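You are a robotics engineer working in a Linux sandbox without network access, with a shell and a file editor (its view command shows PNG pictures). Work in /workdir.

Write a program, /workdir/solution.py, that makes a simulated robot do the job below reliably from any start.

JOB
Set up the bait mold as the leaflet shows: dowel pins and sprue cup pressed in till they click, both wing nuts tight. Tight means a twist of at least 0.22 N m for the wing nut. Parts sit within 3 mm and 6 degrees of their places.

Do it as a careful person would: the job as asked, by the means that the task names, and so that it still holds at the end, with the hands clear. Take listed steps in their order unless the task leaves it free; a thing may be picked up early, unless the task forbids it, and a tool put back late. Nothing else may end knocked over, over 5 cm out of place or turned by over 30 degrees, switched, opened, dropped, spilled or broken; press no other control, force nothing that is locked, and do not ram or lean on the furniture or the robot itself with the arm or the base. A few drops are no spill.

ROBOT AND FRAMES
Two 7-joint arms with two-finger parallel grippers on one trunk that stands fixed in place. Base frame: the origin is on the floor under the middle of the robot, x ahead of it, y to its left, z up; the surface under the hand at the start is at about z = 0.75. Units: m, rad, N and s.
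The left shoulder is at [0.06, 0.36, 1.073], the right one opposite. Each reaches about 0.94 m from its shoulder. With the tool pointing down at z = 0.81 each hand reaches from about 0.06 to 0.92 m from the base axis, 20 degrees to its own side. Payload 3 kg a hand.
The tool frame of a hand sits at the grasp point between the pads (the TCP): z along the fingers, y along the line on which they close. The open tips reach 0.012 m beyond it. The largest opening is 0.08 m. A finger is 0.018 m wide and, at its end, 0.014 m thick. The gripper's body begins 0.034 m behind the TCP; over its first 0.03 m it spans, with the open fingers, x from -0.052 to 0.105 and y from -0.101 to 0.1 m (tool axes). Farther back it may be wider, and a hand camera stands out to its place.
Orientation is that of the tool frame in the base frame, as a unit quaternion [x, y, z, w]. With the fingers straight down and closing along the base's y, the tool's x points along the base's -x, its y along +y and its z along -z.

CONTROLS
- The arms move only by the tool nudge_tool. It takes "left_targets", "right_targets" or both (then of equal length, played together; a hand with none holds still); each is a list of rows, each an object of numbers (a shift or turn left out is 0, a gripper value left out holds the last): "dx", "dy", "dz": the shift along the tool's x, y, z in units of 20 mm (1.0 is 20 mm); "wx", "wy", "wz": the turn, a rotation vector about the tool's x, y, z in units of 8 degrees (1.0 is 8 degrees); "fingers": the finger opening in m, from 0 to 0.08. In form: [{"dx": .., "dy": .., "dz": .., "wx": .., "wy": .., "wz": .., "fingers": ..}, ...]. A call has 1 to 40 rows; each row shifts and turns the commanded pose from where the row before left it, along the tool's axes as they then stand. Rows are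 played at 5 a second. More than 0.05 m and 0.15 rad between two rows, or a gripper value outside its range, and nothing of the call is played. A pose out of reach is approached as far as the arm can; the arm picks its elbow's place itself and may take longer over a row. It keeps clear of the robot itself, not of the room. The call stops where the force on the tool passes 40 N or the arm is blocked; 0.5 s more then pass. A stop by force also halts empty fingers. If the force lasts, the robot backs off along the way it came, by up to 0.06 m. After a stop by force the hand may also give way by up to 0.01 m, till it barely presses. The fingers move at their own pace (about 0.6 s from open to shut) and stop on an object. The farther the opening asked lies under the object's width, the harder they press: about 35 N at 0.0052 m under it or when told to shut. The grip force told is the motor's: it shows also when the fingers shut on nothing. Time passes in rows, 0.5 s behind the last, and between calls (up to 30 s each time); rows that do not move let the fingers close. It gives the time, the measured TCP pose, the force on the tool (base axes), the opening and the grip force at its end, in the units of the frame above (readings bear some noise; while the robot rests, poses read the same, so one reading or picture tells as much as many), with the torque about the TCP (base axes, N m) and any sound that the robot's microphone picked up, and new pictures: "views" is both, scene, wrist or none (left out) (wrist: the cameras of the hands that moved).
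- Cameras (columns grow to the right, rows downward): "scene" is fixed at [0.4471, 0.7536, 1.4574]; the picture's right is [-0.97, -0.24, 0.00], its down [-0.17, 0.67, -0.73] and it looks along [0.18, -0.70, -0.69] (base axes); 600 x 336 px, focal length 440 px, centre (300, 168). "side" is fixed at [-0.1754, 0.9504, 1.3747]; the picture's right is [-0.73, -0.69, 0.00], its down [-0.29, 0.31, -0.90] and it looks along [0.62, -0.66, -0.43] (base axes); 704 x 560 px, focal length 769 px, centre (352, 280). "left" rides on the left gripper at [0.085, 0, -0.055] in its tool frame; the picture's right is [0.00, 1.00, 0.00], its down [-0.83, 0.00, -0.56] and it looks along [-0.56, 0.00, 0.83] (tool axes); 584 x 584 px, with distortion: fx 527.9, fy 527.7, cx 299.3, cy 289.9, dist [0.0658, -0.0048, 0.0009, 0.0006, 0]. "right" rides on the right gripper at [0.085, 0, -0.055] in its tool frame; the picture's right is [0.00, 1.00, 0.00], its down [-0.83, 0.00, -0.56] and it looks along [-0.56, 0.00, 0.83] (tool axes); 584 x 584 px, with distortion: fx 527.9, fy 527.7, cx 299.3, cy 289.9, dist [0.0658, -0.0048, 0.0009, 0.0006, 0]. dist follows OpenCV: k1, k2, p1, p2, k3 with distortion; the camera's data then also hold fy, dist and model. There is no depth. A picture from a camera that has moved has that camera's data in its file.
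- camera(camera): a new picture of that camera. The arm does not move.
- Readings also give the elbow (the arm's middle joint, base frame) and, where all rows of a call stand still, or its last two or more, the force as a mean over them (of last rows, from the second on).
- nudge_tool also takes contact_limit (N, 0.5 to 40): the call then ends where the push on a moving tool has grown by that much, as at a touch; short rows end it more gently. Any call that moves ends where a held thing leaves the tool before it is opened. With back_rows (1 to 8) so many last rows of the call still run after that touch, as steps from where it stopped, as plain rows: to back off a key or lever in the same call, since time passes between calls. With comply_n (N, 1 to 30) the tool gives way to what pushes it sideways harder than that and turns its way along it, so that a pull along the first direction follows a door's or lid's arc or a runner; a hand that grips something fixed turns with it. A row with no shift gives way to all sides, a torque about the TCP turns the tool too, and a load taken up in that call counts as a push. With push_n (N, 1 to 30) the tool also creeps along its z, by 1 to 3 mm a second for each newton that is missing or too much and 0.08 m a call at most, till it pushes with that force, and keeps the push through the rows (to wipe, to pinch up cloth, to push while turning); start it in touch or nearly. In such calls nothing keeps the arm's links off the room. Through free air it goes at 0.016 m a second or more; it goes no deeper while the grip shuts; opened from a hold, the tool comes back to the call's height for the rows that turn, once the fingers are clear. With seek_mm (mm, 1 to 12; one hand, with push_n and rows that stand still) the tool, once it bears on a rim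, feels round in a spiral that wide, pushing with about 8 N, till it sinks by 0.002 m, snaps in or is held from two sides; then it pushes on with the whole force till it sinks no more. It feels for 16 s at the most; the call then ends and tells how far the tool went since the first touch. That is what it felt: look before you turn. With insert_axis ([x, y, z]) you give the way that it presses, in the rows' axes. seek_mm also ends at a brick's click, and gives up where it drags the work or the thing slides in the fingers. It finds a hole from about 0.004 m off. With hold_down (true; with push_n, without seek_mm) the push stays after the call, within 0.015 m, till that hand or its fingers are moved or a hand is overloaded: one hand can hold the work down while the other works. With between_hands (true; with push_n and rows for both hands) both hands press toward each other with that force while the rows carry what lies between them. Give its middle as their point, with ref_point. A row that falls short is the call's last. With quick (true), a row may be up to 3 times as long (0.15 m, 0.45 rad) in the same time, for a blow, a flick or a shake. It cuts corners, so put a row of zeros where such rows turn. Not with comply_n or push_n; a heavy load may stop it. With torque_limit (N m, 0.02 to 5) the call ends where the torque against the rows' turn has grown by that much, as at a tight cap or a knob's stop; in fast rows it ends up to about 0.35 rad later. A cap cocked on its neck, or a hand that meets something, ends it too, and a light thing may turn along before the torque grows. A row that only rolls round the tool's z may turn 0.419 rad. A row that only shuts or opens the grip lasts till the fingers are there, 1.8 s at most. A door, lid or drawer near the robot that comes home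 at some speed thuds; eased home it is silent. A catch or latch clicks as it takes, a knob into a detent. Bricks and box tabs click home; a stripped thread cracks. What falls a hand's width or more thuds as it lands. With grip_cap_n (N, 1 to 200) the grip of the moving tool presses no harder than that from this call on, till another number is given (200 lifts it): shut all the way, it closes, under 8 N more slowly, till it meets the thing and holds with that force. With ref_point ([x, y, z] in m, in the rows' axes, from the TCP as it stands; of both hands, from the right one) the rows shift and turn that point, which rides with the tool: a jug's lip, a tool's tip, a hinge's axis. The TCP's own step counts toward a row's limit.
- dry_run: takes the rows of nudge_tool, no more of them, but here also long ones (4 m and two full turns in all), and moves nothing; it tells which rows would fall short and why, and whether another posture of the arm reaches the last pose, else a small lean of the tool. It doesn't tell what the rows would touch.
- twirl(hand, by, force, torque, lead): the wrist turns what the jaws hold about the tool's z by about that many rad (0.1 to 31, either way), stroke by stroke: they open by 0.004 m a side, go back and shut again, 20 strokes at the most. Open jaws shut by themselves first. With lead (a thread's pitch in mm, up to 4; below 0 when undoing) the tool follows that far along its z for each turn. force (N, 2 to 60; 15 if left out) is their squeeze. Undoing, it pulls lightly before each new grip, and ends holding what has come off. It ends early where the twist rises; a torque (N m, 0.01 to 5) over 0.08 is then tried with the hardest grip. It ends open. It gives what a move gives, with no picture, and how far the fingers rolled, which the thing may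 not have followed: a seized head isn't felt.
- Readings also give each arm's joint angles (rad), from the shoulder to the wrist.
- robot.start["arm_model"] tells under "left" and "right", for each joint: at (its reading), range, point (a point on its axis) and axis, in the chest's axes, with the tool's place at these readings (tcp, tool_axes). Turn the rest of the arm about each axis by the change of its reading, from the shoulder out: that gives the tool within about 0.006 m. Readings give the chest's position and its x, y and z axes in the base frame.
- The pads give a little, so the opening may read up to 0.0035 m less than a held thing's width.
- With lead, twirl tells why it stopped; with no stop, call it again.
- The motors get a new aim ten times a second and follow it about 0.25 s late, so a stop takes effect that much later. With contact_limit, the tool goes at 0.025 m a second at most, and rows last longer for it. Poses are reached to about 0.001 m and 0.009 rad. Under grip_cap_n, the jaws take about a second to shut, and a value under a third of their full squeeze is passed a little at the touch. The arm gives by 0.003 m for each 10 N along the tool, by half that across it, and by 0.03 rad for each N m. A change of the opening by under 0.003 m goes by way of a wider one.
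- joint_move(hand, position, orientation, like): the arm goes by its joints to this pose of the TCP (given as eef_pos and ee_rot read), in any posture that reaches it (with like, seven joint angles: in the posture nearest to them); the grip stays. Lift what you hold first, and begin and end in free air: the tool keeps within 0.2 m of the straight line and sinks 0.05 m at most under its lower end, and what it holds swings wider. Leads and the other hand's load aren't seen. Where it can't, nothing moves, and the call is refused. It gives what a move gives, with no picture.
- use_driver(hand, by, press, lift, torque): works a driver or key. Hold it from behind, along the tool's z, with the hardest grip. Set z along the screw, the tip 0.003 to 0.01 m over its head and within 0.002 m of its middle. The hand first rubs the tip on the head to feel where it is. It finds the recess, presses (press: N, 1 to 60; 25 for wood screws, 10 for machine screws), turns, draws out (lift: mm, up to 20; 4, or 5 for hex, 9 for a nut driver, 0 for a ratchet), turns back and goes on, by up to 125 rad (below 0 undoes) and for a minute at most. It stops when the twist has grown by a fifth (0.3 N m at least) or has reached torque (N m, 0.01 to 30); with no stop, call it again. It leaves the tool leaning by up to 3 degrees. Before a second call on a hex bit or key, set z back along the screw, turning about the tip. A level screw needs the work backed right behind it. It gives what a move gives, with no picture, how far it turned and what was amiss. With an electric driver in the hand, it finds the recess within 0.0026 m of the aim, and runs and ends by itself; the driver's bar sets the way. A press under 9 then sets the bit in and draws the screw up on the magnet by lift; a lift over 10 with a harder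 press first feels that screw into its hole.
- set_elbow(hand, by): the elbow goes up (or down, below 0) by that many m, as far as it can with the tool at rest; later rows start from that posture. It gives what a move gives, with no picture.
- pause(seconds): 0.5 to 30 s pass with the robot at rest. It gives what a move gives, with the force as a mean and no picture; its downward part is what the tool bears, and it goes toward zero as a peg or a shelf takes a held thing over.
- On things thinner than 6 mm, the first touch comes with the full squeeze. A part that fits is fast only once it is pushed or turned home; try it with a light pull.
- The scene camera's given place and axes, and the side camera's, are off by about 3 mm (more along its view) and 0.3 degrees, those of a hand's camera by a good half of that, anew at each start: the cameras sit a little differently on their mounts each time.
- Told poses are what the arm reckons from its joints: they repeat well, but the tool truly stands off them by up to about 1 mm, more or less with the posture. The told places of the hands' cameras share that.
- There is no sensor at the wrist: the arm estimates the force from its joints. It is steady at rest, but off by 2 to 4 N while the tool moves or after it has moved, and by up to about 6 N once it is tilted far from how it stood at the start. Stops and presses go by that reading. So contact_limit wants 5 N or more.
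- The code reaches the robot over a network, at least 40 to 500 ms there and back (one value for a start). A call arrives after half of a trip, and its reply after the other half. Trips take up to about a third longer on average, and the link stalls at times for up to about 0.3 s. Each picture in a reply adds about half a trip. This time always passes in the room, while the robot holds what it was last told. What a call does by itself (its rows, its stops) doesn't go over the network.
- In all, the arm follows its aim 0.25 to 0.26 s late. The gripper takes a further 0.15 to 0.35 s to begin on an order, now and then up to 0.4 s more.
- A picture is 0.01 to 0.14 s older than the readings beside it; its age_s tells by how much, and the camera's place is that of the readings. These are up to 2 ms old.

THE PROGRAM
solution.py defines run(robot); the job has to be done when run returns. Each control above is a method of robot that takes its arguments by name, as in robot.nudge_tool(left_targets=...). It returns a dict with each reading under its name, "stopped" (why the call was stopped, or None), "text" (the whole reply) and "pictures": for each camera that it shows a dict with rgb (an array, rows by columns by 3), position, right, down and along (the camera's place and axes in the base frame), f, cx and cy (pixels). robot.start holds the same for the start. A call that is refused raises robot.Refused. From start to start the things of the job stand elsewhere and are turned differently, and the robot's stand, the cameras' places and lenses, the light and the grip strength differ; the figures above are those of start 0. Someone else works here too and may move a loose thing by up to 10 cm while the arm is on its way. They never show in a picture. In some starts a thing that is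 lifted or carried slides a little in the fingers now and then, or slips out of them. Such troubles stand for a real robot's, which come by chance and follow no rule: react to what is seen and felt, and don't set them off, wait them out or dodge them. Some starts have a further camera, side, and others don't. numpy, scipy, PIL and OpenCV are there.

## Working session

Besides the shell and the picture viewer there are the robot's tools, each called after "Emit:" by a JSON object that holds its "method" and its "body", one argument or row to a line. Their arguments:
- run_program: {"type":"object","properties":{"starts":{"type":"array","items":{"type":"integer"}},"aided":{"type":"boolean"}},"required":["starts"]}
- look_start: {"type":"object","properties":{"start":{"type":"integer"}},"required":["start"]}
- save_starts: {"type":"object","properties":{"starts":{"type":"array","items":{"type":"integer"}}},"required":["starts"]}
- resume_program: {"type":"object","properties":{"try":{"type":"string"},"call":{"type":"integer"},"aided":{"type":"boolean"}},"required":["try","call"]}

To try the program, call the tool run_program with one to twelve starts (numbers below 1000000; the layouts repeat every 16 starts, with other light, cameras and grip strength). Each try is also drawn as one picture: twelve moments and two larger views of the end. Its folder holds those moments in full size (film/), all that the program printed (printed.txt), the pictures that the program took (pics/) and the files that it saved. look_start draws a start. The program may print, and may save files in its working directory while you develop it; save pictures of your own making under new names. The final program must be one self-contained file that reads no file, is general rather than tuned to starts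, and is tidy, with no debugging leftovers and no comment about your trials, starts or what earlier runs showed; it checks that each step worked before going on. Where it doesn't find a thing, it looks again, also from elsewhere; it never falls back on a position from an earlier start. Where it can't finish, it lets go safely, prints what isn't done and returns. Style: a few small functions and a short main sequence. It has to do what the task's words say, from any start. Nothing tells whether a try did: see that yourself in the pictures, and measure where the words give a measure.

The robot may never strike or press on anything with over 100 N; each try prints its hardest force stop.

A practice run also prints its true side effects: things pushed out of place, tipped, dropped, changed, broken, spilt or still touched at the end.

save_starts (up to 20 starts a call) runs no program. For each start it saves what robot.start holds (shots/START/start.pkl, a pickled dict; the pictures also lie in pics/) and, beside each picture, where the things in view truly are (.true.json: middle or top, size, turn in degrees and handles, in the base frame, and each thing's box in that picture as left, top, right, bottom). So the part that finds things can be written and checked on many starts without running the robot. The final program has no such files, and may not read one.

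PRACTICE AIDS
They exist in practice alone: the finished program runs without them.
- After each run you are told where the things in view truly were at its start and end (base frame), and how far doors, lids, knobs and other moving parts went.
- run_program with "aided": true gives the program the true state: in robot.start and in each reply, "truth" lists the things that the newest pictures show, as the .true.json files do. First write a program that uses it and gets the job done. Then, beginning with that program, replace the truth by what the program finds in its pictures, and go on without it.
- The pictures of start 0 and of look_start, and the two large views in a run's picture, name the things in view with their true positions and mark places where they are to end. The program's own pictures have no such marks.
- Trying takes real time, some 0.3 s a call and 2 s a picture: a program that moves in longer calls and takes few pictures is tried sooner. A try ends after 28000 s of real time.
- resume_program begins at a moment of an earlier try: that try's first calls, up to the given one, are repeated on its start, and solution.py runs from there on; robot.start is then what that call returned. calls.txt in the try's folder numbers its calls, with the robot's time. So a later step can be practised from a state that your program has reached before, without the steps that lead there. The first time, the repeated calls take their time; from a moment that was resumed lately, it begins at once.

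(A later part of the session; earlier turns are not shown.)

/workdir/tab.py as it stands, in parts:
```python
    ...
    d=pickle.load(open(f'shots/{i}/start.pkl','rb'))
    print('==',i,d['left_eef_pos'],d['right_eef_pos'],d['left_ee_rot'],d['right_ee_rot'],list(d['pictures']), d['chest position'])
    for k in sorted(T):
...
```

View /workdir/v/a.png

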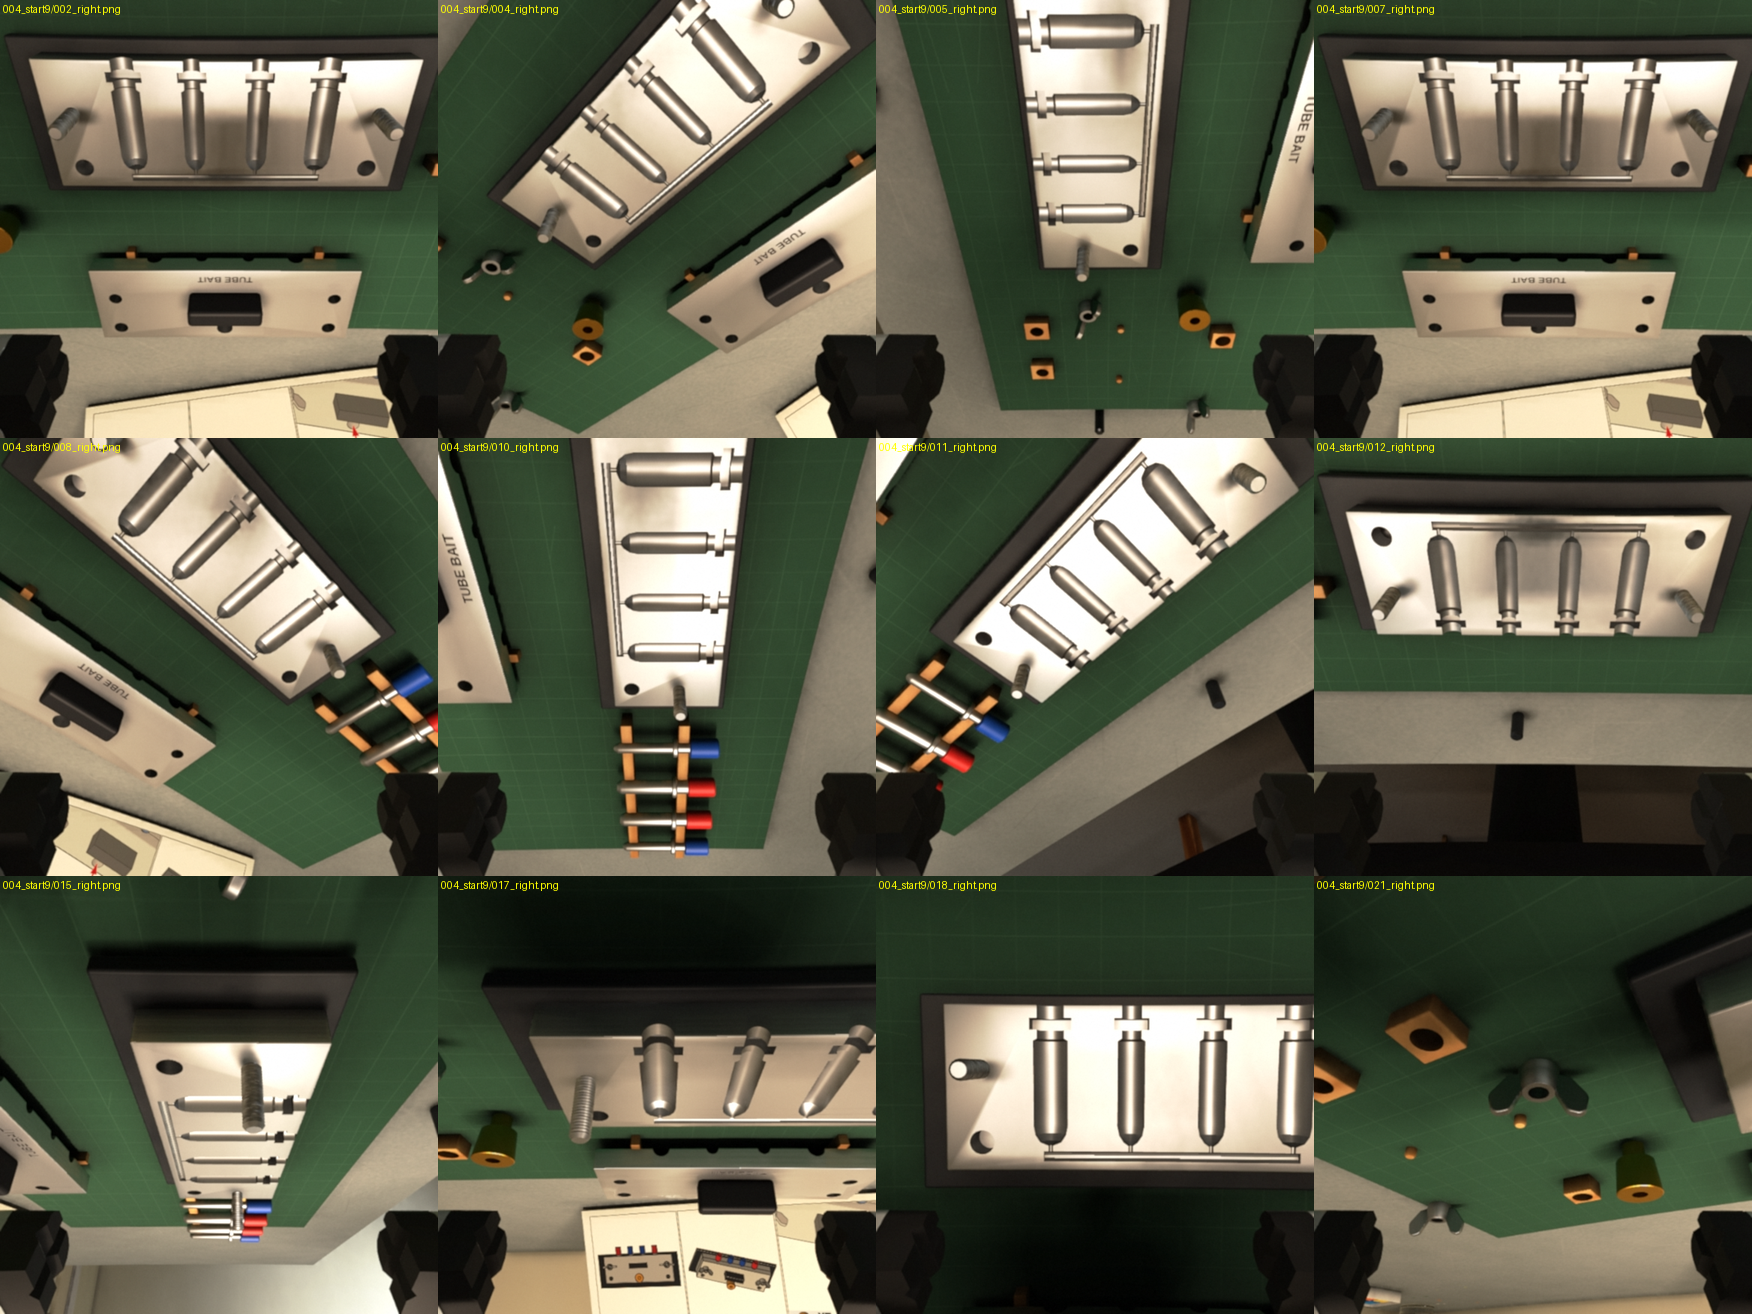

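View /workdir/v/b.png

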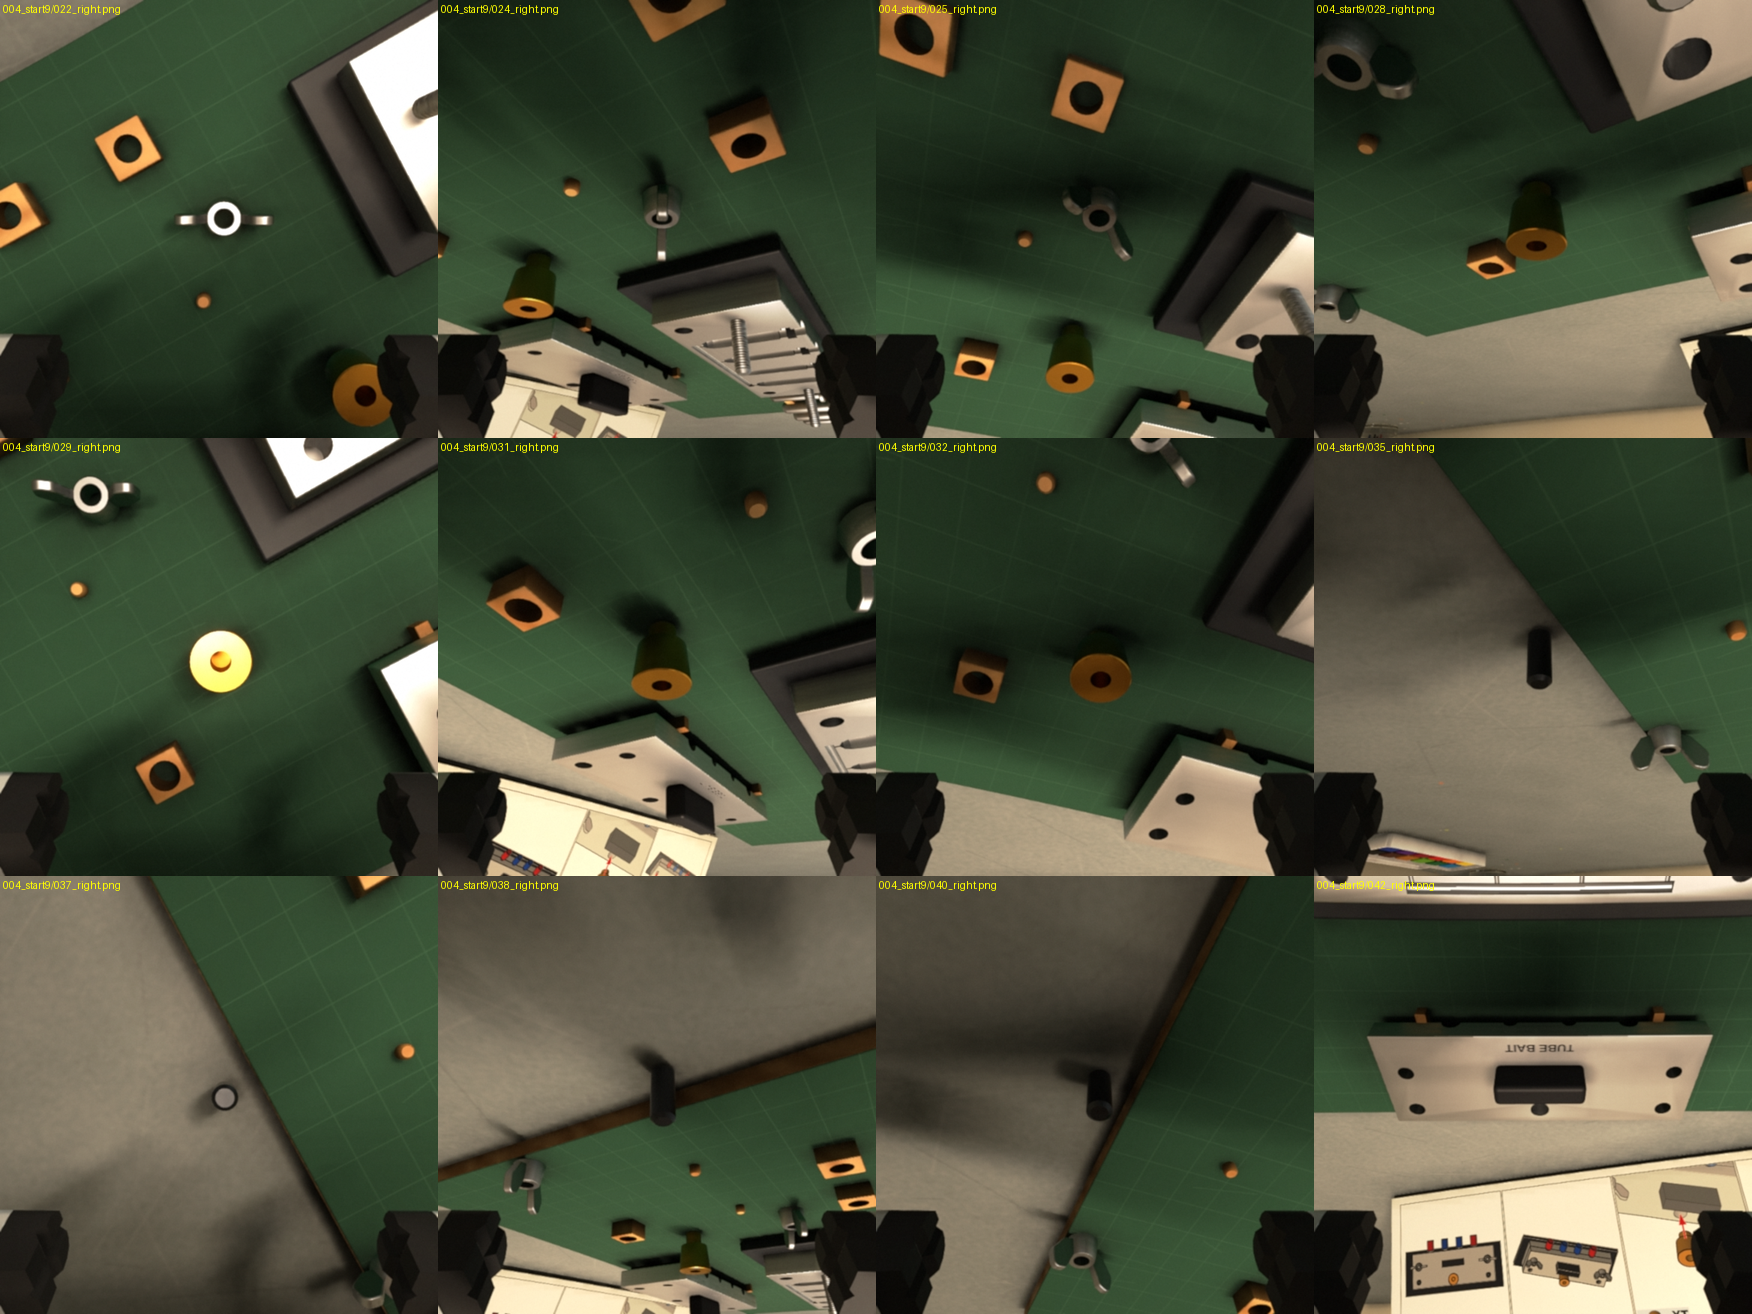

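View /workdir/v/c.png

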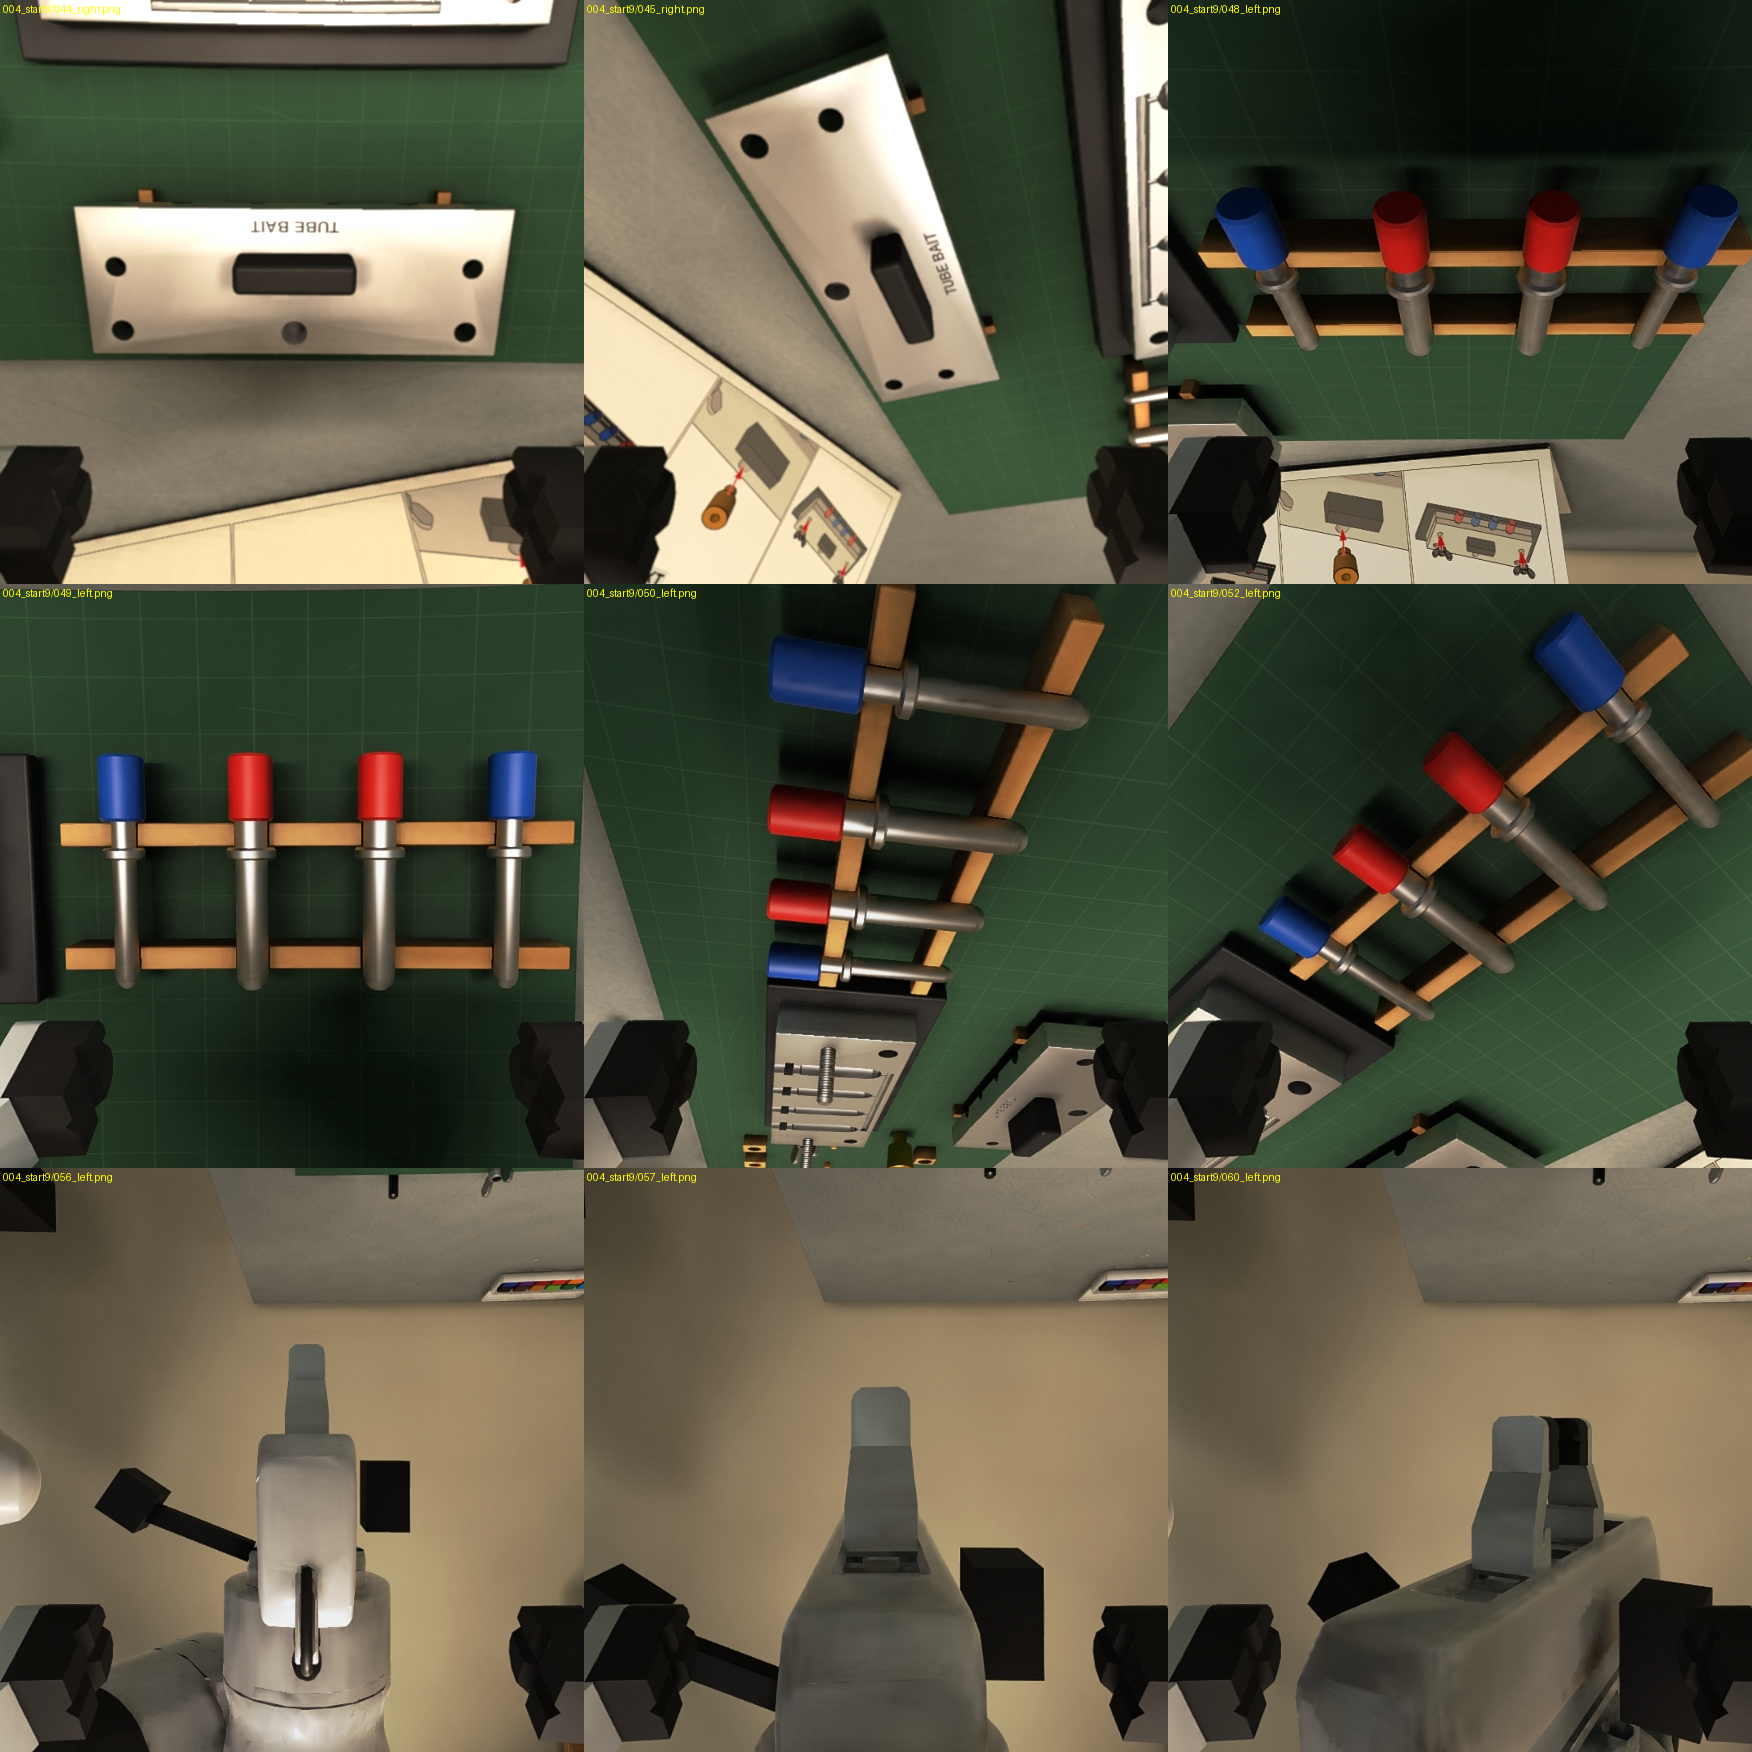

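```bash
cd /workdir; cat > dev/geo.py <<'E'
import numpy as np, cv2, json
from scipy.spatial.transform import Rotation as Rot
from scipy.spatial import ConvexHull
from scipy.ndimage import map_coordinates
def load(path):
    d=json.load(open(path.replace('.png','.json'))); d['rgb']=cv2.imread(path)[:,:,::-1].copy(); return d
class View:
    def __init__(s,d):
        s.rgb=d['rgb']; s.c0=np.array(d['position'],float)
        s.R0=Rot.from_matrix(np.array([d['right'],d['down'],d['along']]).T).as_matrix()
        s.K=np.array([d['f'],d.get('fy',d['f'])]); s.pp=np.array([d['cx'],d['cy']],float)
        s.dist=np.array(d.get('dist',np.zeros(5)),float); s.mount(np.zeros(6))
        g=cv2.GaussianBlur(np.sqrt(s.rgb.astype(np.float32)+4),(0,0),0.8)
        s.gx=cv2.Sobel(g,-1,1,0)/8; s.gy=cv2.Sobel(g,-1,0,1)/8
    def mount(s,e):
        s.c=s.c0+s.R0@e[:3]; s.R=s.R0@Rot.from_rotvec(e[3:6]).as_matrix()
    def project(s,P):
        q=(P-s.c)@s.R; x,y=q[...,0]/q[...,2],q[...,1]/q[...,2]
        k1,k2,p1,p2,k3=s.dist; r=x*x+y*y; k=1+r*(k1+r*(k2+r*k3))
        return np.stack([x*k+2*p1*x*y+p2*(r+2*x*x),y*k+p1*(r+2*y*y)+2*p2*x*y],-1)*s.K+s.pp
    def ray(s,uv):
        K=np.array([[s.K[0],0,s.pp[0]],[0,s.K[1],s.pp[1]],[0,0,1]])
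        xy=cv2.undistortPoints(np.array(uv,float).reshape(-1,1,2),K,s.dist).reshape(-1,2)
        return np.c_[xy,np.ones(len(xy))]@s.R.T
    def plane(s,o,a,b,ra,rb,res):
        A,B=np.meshgrid(np.arange(*ra,res),np.arange(*rb,res))
        uv=s.project(np.array(o)+A[...,None]*np.array(a)+B[...,None]*np.array(b)).astype(np.float32)
        return cv2.remap(s.rgb,uv[...,0],uv[...,1],cv2.INTER_CUBIC)
def search(v,P,T,r):
    uv=v.project(P); t=v.project(P+T*1e-4)-uv; t/=np.linalg.norm(t,axis=1)[:,None]; n=t[:,::-1]*[1,-1]
    k=np.arange(-r,r+.01,.25); q=(uv[:,None]+k[None,:,None]*n[:,None]).astype(np.float32)
    g=np.linalg.norm(cv2.remap(v.gx,q,None,cv2.INTER_CUBIC)*n[:,:1,None]+cv2.remap(v.gy,q,None,cv2.INTER_CUBIC)*n[:,1:,None],axis=2)
    j=(g*np.exp(-.5*(k/r)**2)).argmax(1); 
    w=g[np.arange(len(j)),j]; ok=(j>0)&(j<len(k)-1)&(uv>8).all(1)&(uv<576).all(1)&(w>.15)
    return uv+k[j][:,None]*n,n,ok
def grid(im,ra,rb,res,step=0.005):
    im=im.copy()
    for i in np.arange(np.ceil(ra[0]/step),ra[1]/step):
        u=int(round((i*step-ra[0])/res)); o=im.copy(); cv2.line(o,(u,0),(u,im.shape[0]),(0,255,255),1); im=cv2.addWeighted(im,.7,o,.3,0)
        if i%2==0: cv2.putText(im,str(int(round(i*step*1000))),(u+2,12),0,.4,(255,255,0),1)
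    for i in np.arange(np.ceil(rb[0]/step),rb[1]/step):
        u=int(round((i*step-rb[0])/res)); o=im.copy(); cv2.line(o,(0,u),(im.shape[1],u),(0,255,255),1); im=cv2.addWeighted(im,.7,o,.3,0)
        if i%2==0: cv2.putText(im,str(int(round(i*step*1000))),(2,u-2),0,.4,(255,255,0),1)
    return im
def save(p,im): cv2.imwrite(p,im[:,:,::-1])
def gam(im,g=0.6): return (255*(im/255.)**g).astype(np.uint8)
E
cat > dev/cal9.py <<'E'
import sys; sys.path.insert(0,'dev')
from geo import *
from scipy.optimize import least_squares
R='runs/004_start9/pics/'
V=[View(load(R+f'{i:03d}_right.png')) for i in (2,4,5,7,8,10,11,12,15,17,18)]
def model(x):
    cx,cy,cz,yaw,hw,hl,dx,dy,r=x
    P=[];T=[]
    for s in (-1,1):
        for t in np.linspace(-.95,.95,30): P.append([t*hw,s*hl,0]);T.append([1,0,0])
        for t in np.linspace(.66,.98,14): P.append([-hw,s*t*hl,0]);T.append([0,1,0])
        for t in np.linspace(.02,.98,30): P.append([hw,s*t*hl,0]);T.append([0,1,0])
        for a in np.linspace(0,2*np.pi,24,endpoint=False): P.append([dx+r*np.cos(a),s*dy+r*np.sin(a),0]);T.append([-np.sin(a),np.cos(a),0])
    Q=Rot.from_euler('z',yaw).as_matrix()
    return np.array(P)@Q.T+[cx,cy,cz],np.array(T)@Q.T
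x=np.r_[0.591,0,0.786,0,.035,.095,.023,.08,.005,np.zeros(6)]
for r in (16,12,8,6,4,3,2,2):
    for v in V: v.mount(x[9:])
    P,T=model(x[:9]); M=[search(v,P,T,r) for v in V]
    def res(x):
        P,T=model(x[:9]); out=[]
        for v,(q,n,ok) in zip(V,M):
            v.mount(x[9:]); out.append(((v.project(P)-q)*n).sum(1)[ok])
        return out
    s=least_squares(lambda x:np.concatenate(res(x)),x,loss='cauchy',f_scale=r/6,x_scale=1e-3); x=s.x
    print(r,np.round(x*1000,2),np.round([np.median(abs(a)) for a in res(x)],2))
np.save('dev/cal9.npy',x)
ra,rb=(-.12,.02),(-.05,.05); v=V[10]
save('v/a.png',grid(v.plane(x[:3],[0,1,0],[1,0,0],ra,rb,1e-4),ra,rb,1e-4))
E
python3 dev/cal9.py
```

```text
16 [ 5.8691e+02  7.0000e-02  7.8500e+02  3.4200e+00  3.4670e+01  9.4420e+01
  2.3110e+01  7.9640e+01  3.9000e+00 -8.0000e-02 -7.3000e-01  2.7400e+00
  1.0000e-02  3.4400e+00 -4.2600e+00] [0.16 0.36 0.36 0.31 0.35 0.3  0.5  0.56 0.36 0.84 0.3 ]
12 [ 5.8687e+02  8.0000e-02  7.8509e+02  3.8200e+00  3.4660e+01  9.4410e+01
  2.2920e+01  7.9610e+01  4.7900e+00 -6.0000e-02 -6.9000e-01  2.7100e+00
 -1.0000e-02  3.5300e+00 -4.9400e+00] [0.1  0.36 0.38 0.32 0.21 0.23 0.37 0.47 0.25 0.36 0.23]
8 [ 5.8687e+02  7.0000e-02  7.8512e+02  4.0600e+00  3.4670e+01  9.4400e+01
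  2.2900e+01  7.9600e+01  4.8200e+00 -8.0000e-02 -6.4000e-01  2.7000e+00
  1.8000e-01  3.6500e+00 -5.1300e+00] [0.03 0.22 0.21 0.27 0.25 0.26 0.48 0.49 0.24 0.3  0.26]
6 [ 5.8687e+02  7.0000e-02  7.8510e+02  4.0600e+00  3.4670e+01  9.4410e+01
  2.2900e+01  7.9600e+01  4.8200e+00 -9.0000e-02 -6.4000e-01  2.6900e+00
  1.7000e-01  3.6600e+00 -5.1300e+00] [0.02 0.25 0.25 0.25 0.25 0.25 0.48 0.51 0.26 0.22 0.25]
4 [ 5.8688e+02  6.0000e-02  7.8511e+02  4.0800e+00  3.4670e+01  9.4390e+01
  2.2900e+01  7.9600e+01  4.8200e+00 -8.0000e-02 -6.3000e-01  2.6900e+00
  2.0000e-01  3.6300e+00 -5.1500e+00] [0.02 0.23 0.22 0.25 0.25 0.24 0.25 0.51 0.25 0.26 0.25]
3 [ 5.8688e+02  5.0000e-02  7.8511e+02  4.1600e+00  3.4670e+01  9.4380e+01
  2.2910e+01  7.9590e+01  4.8200e+00 -8.0000e-02 -6.2000e-01  2.7000e+00
  2.4000e-01  3.6100e+00 -5.2200e+00] [0.02 0.23 0.22 0.25 0.24 0.24 0.24 0.5  0.24 0.25 0.24]
2 [ 5.8688e+02  5.0000e-02  7.8511e+02  4.1700e+00  3.4670e+01  9.4380e+01
  2.2910e+01  7.9590e+01  4.8200e+00 -8.0000e-02 -6.2000e-01  2.7000e+00
  2.1000e-01  3.6000e+00 -5.2400e+00] [0.01 0.24 0.24 0.24 0.24 0.23 0.25 0.26 0.25 0.24 0.25]
2 [ 5.8688e+02  4.0000e-02  7.8510e+02  4.1400e+00  3.4670e+01  9.4370e+01
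  2.2910e+01  7.9590e+01  4.8100e+00 -7.0000e-02 -6.2000e-01  2.7200e+00
  2.2000e-01  3.5500e+00 -5.2300e+00] [0.01 0.24 0.25 0.24 0.25 0.24 0.24 0.26 0.25 0.25 0.25]
```

```bash
cd /workdir; python3 - <<'E'
import re
s=open('dev/geo.py').read()
s=s.replace("    return uv+k[j][:,None]*n,n,ok","    jj=np.clip(j,2,len(k)-3); i=np.arange(len(j)); a,b,c=g[i,jj-2],g[i,jj],g[i,jj+2]; d=np.clip(.25*(a-c)/np.minimum(a-2*b+c,-1e-6),-.5,.5)\n    return uv+(k[jj]+d)[:,None]*n,n,ok")
open('dev/geo.py','w').write(s)
s=open('dev/cal9.py').read()
s=s.replace("cx,cy,cz,yaw,hw,hl,dx,dy,r=x","cx,cy,cz,yaw,hw,hl,dx,dy,r=x; dy=.08").replace("x=np.r_[0.591","np.set_printoptions(suppress=True,linewidth=200)\nx=np.r_[0.587").replace("(16,12,8,6,4,3,2,2)","(16,12,8,4,3,3)")
open('dev/cal9.py','w').write(s)
E
python3 dev/cal9.py
```

```text
16 [586.83   0.1  785.31   5.33  34.8   94.77  23.06 133.82   4.8   -0.44  -0.68   1.65  -1.26   5.35  -5.59] [0.11 0.37 0.32 0.29 0.27 0.16 0.52 0.38 0.48 0.66 0.53]
12 [ 586.84    0.1   785.13    5.12   34.82   94.73   23.   7098.12    4.84   -0.33   -0.86    1.87   -1.39    4.87   -5.79] [0.15 0.31 0.27 0.28 0.27 0.21 0.48 0.35 0.35 0.53 0.29]
8 [  586.85     0.09   785.16     5.45    34.82    94.73    22.99 14264.36     4.84    -0.38    -0.83     1.84    -1.35     5.14    -6.01] [0.15 0.22 0.23 0.26 0.27 0.2  0.47 0.35 0.3  0.44 0.29]
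4 [   586.85      0.08    785.12      5.56     34.83     94.72     22.99 -28630.77      4.85     -0.39     -0.87      1.85     -1.47      5.15     -6.05] [0.14 0.2  0.24 0.28 0.28 0.19 0.45 0.37 0.3  0.3  0.27]
3 [   586.85      0.07    785.12      5.76     34.82     94.71     22.99 229198.84      4.85     -0.41     -0.87      1.86     -1.48      5.25     -6.18] [0.13 0.2  0.22 0.28 0.27 0.17 0.44 0.38 0.31 0.27 0.28]
3 [    586.85       0.07     785.12       5.78      34.82      94.71      22.99 -458404.05       4.85      -0.42      -0.87       1.86      -1.48       5.27      -6.2 ] [0.13 0.2  0.22 0.28 0.27 0.17 0.44 0.38 0.31 0.29 0.27]
```

View /workdir/v/a.png

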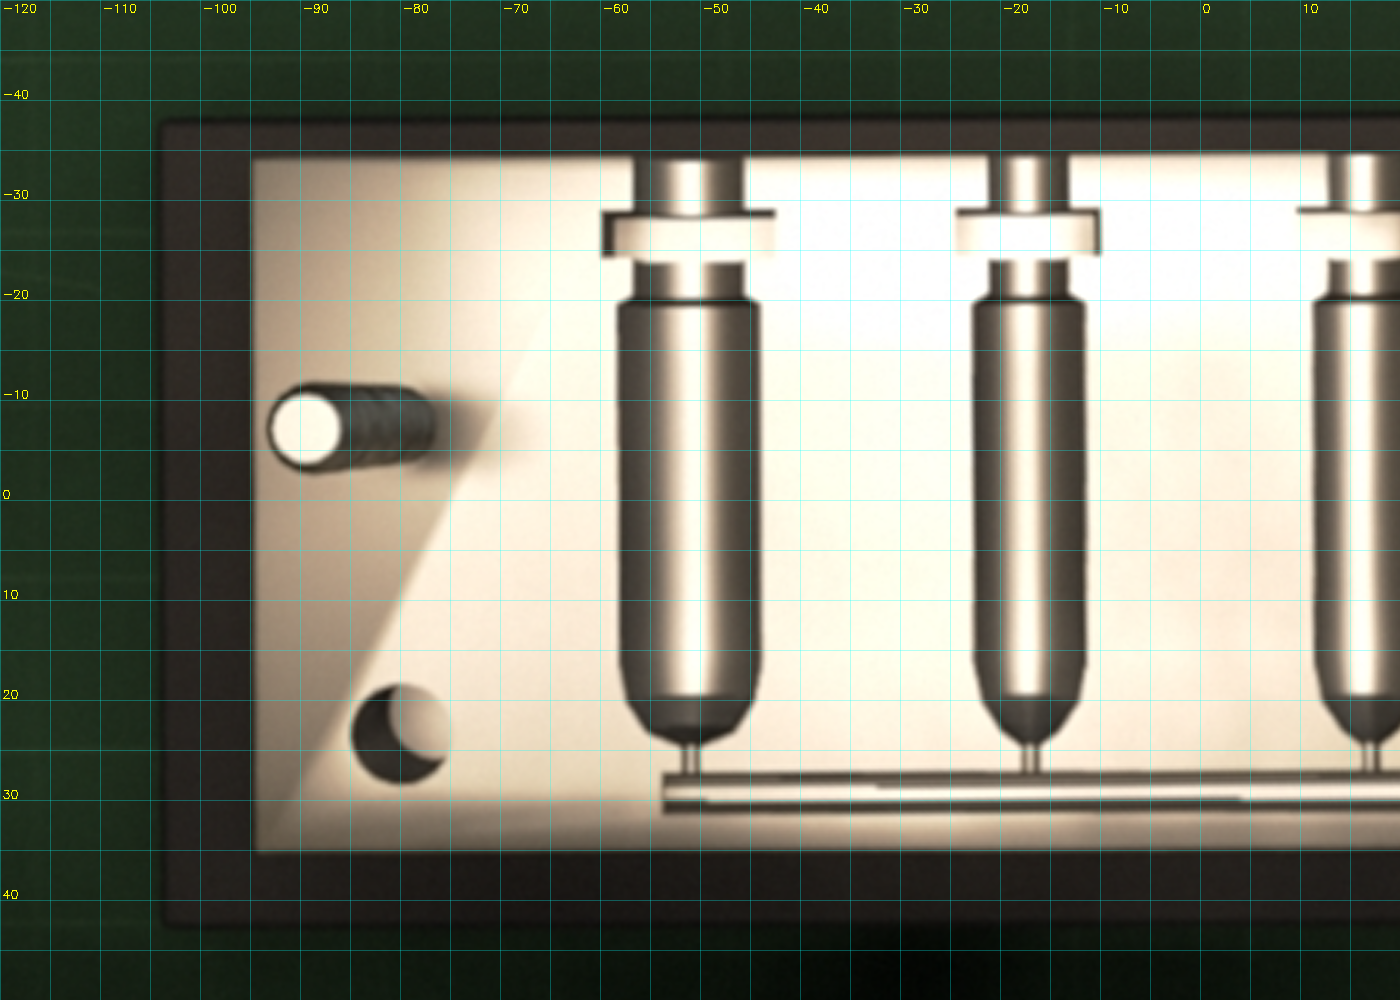

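```bash
cd /workdir; cat > dev/m2.py <<'E'
import sys; sys.path.insert(0,'dev')
from geo import *
R='runs/004_start9/pics/'; x=np.load('dev/cal9.npy')
def V(i,h='right'):
    v=View(load(R+f'{i:03d}_{h}.png'))
    if h=='right': v.mount(x[9:])
    v.rgb=gam(v.rgb); return v
def pl(v,o,a,b,ra,rb,res=1e-4): return grid(v.plane(o,a,b,ra,rb,res),ra,rb,res)
u=lambda d:np.array([np.cos(np.radians(d)),np.sin(np.radians(d)),0])
ra=(-.025,.025); rb=(-.037,.013)
ims=[pl(V(21),[.581,-.16,.76],u(61),[0,0,-1],ra,rb),pl(V(22),[.581,-.16,.773],u(61),u(-29),ra,ra),pl(V(28),[.661,-.146,.76],u(61),[0,0,-1],ra,rb),
 pl(V(29),[.661,-.146,.788],u(61),u(-29),ra,ra),pl(V(35),[.589,-.325,.75],u(61),[0,0,-1],ra,rb),pl(V(17),[.579,-.08,.785],u(90),[0,0,-1],ra,rb)]
ims=[i[:500,:500] for i in ims]
save('v/a.png',np.vstack([np.hstack(ims[:3]),np.hstack(ims[3:])]))
a=pl(V(44),[.728,0,.786],[0,1,0],[1,0,0],(-.1,.1),(-.045,.045),1.25e-4)
b=pl(V(49,'left'),[.587,.2,.777],[0,1,0],[1,0,0],(-.1,.1),(-.045,.045),1.25e-4)
save('v/b.png',np.vstack([a,b]))
E
python3 dev/m2.py
```

```text
(no output)
```

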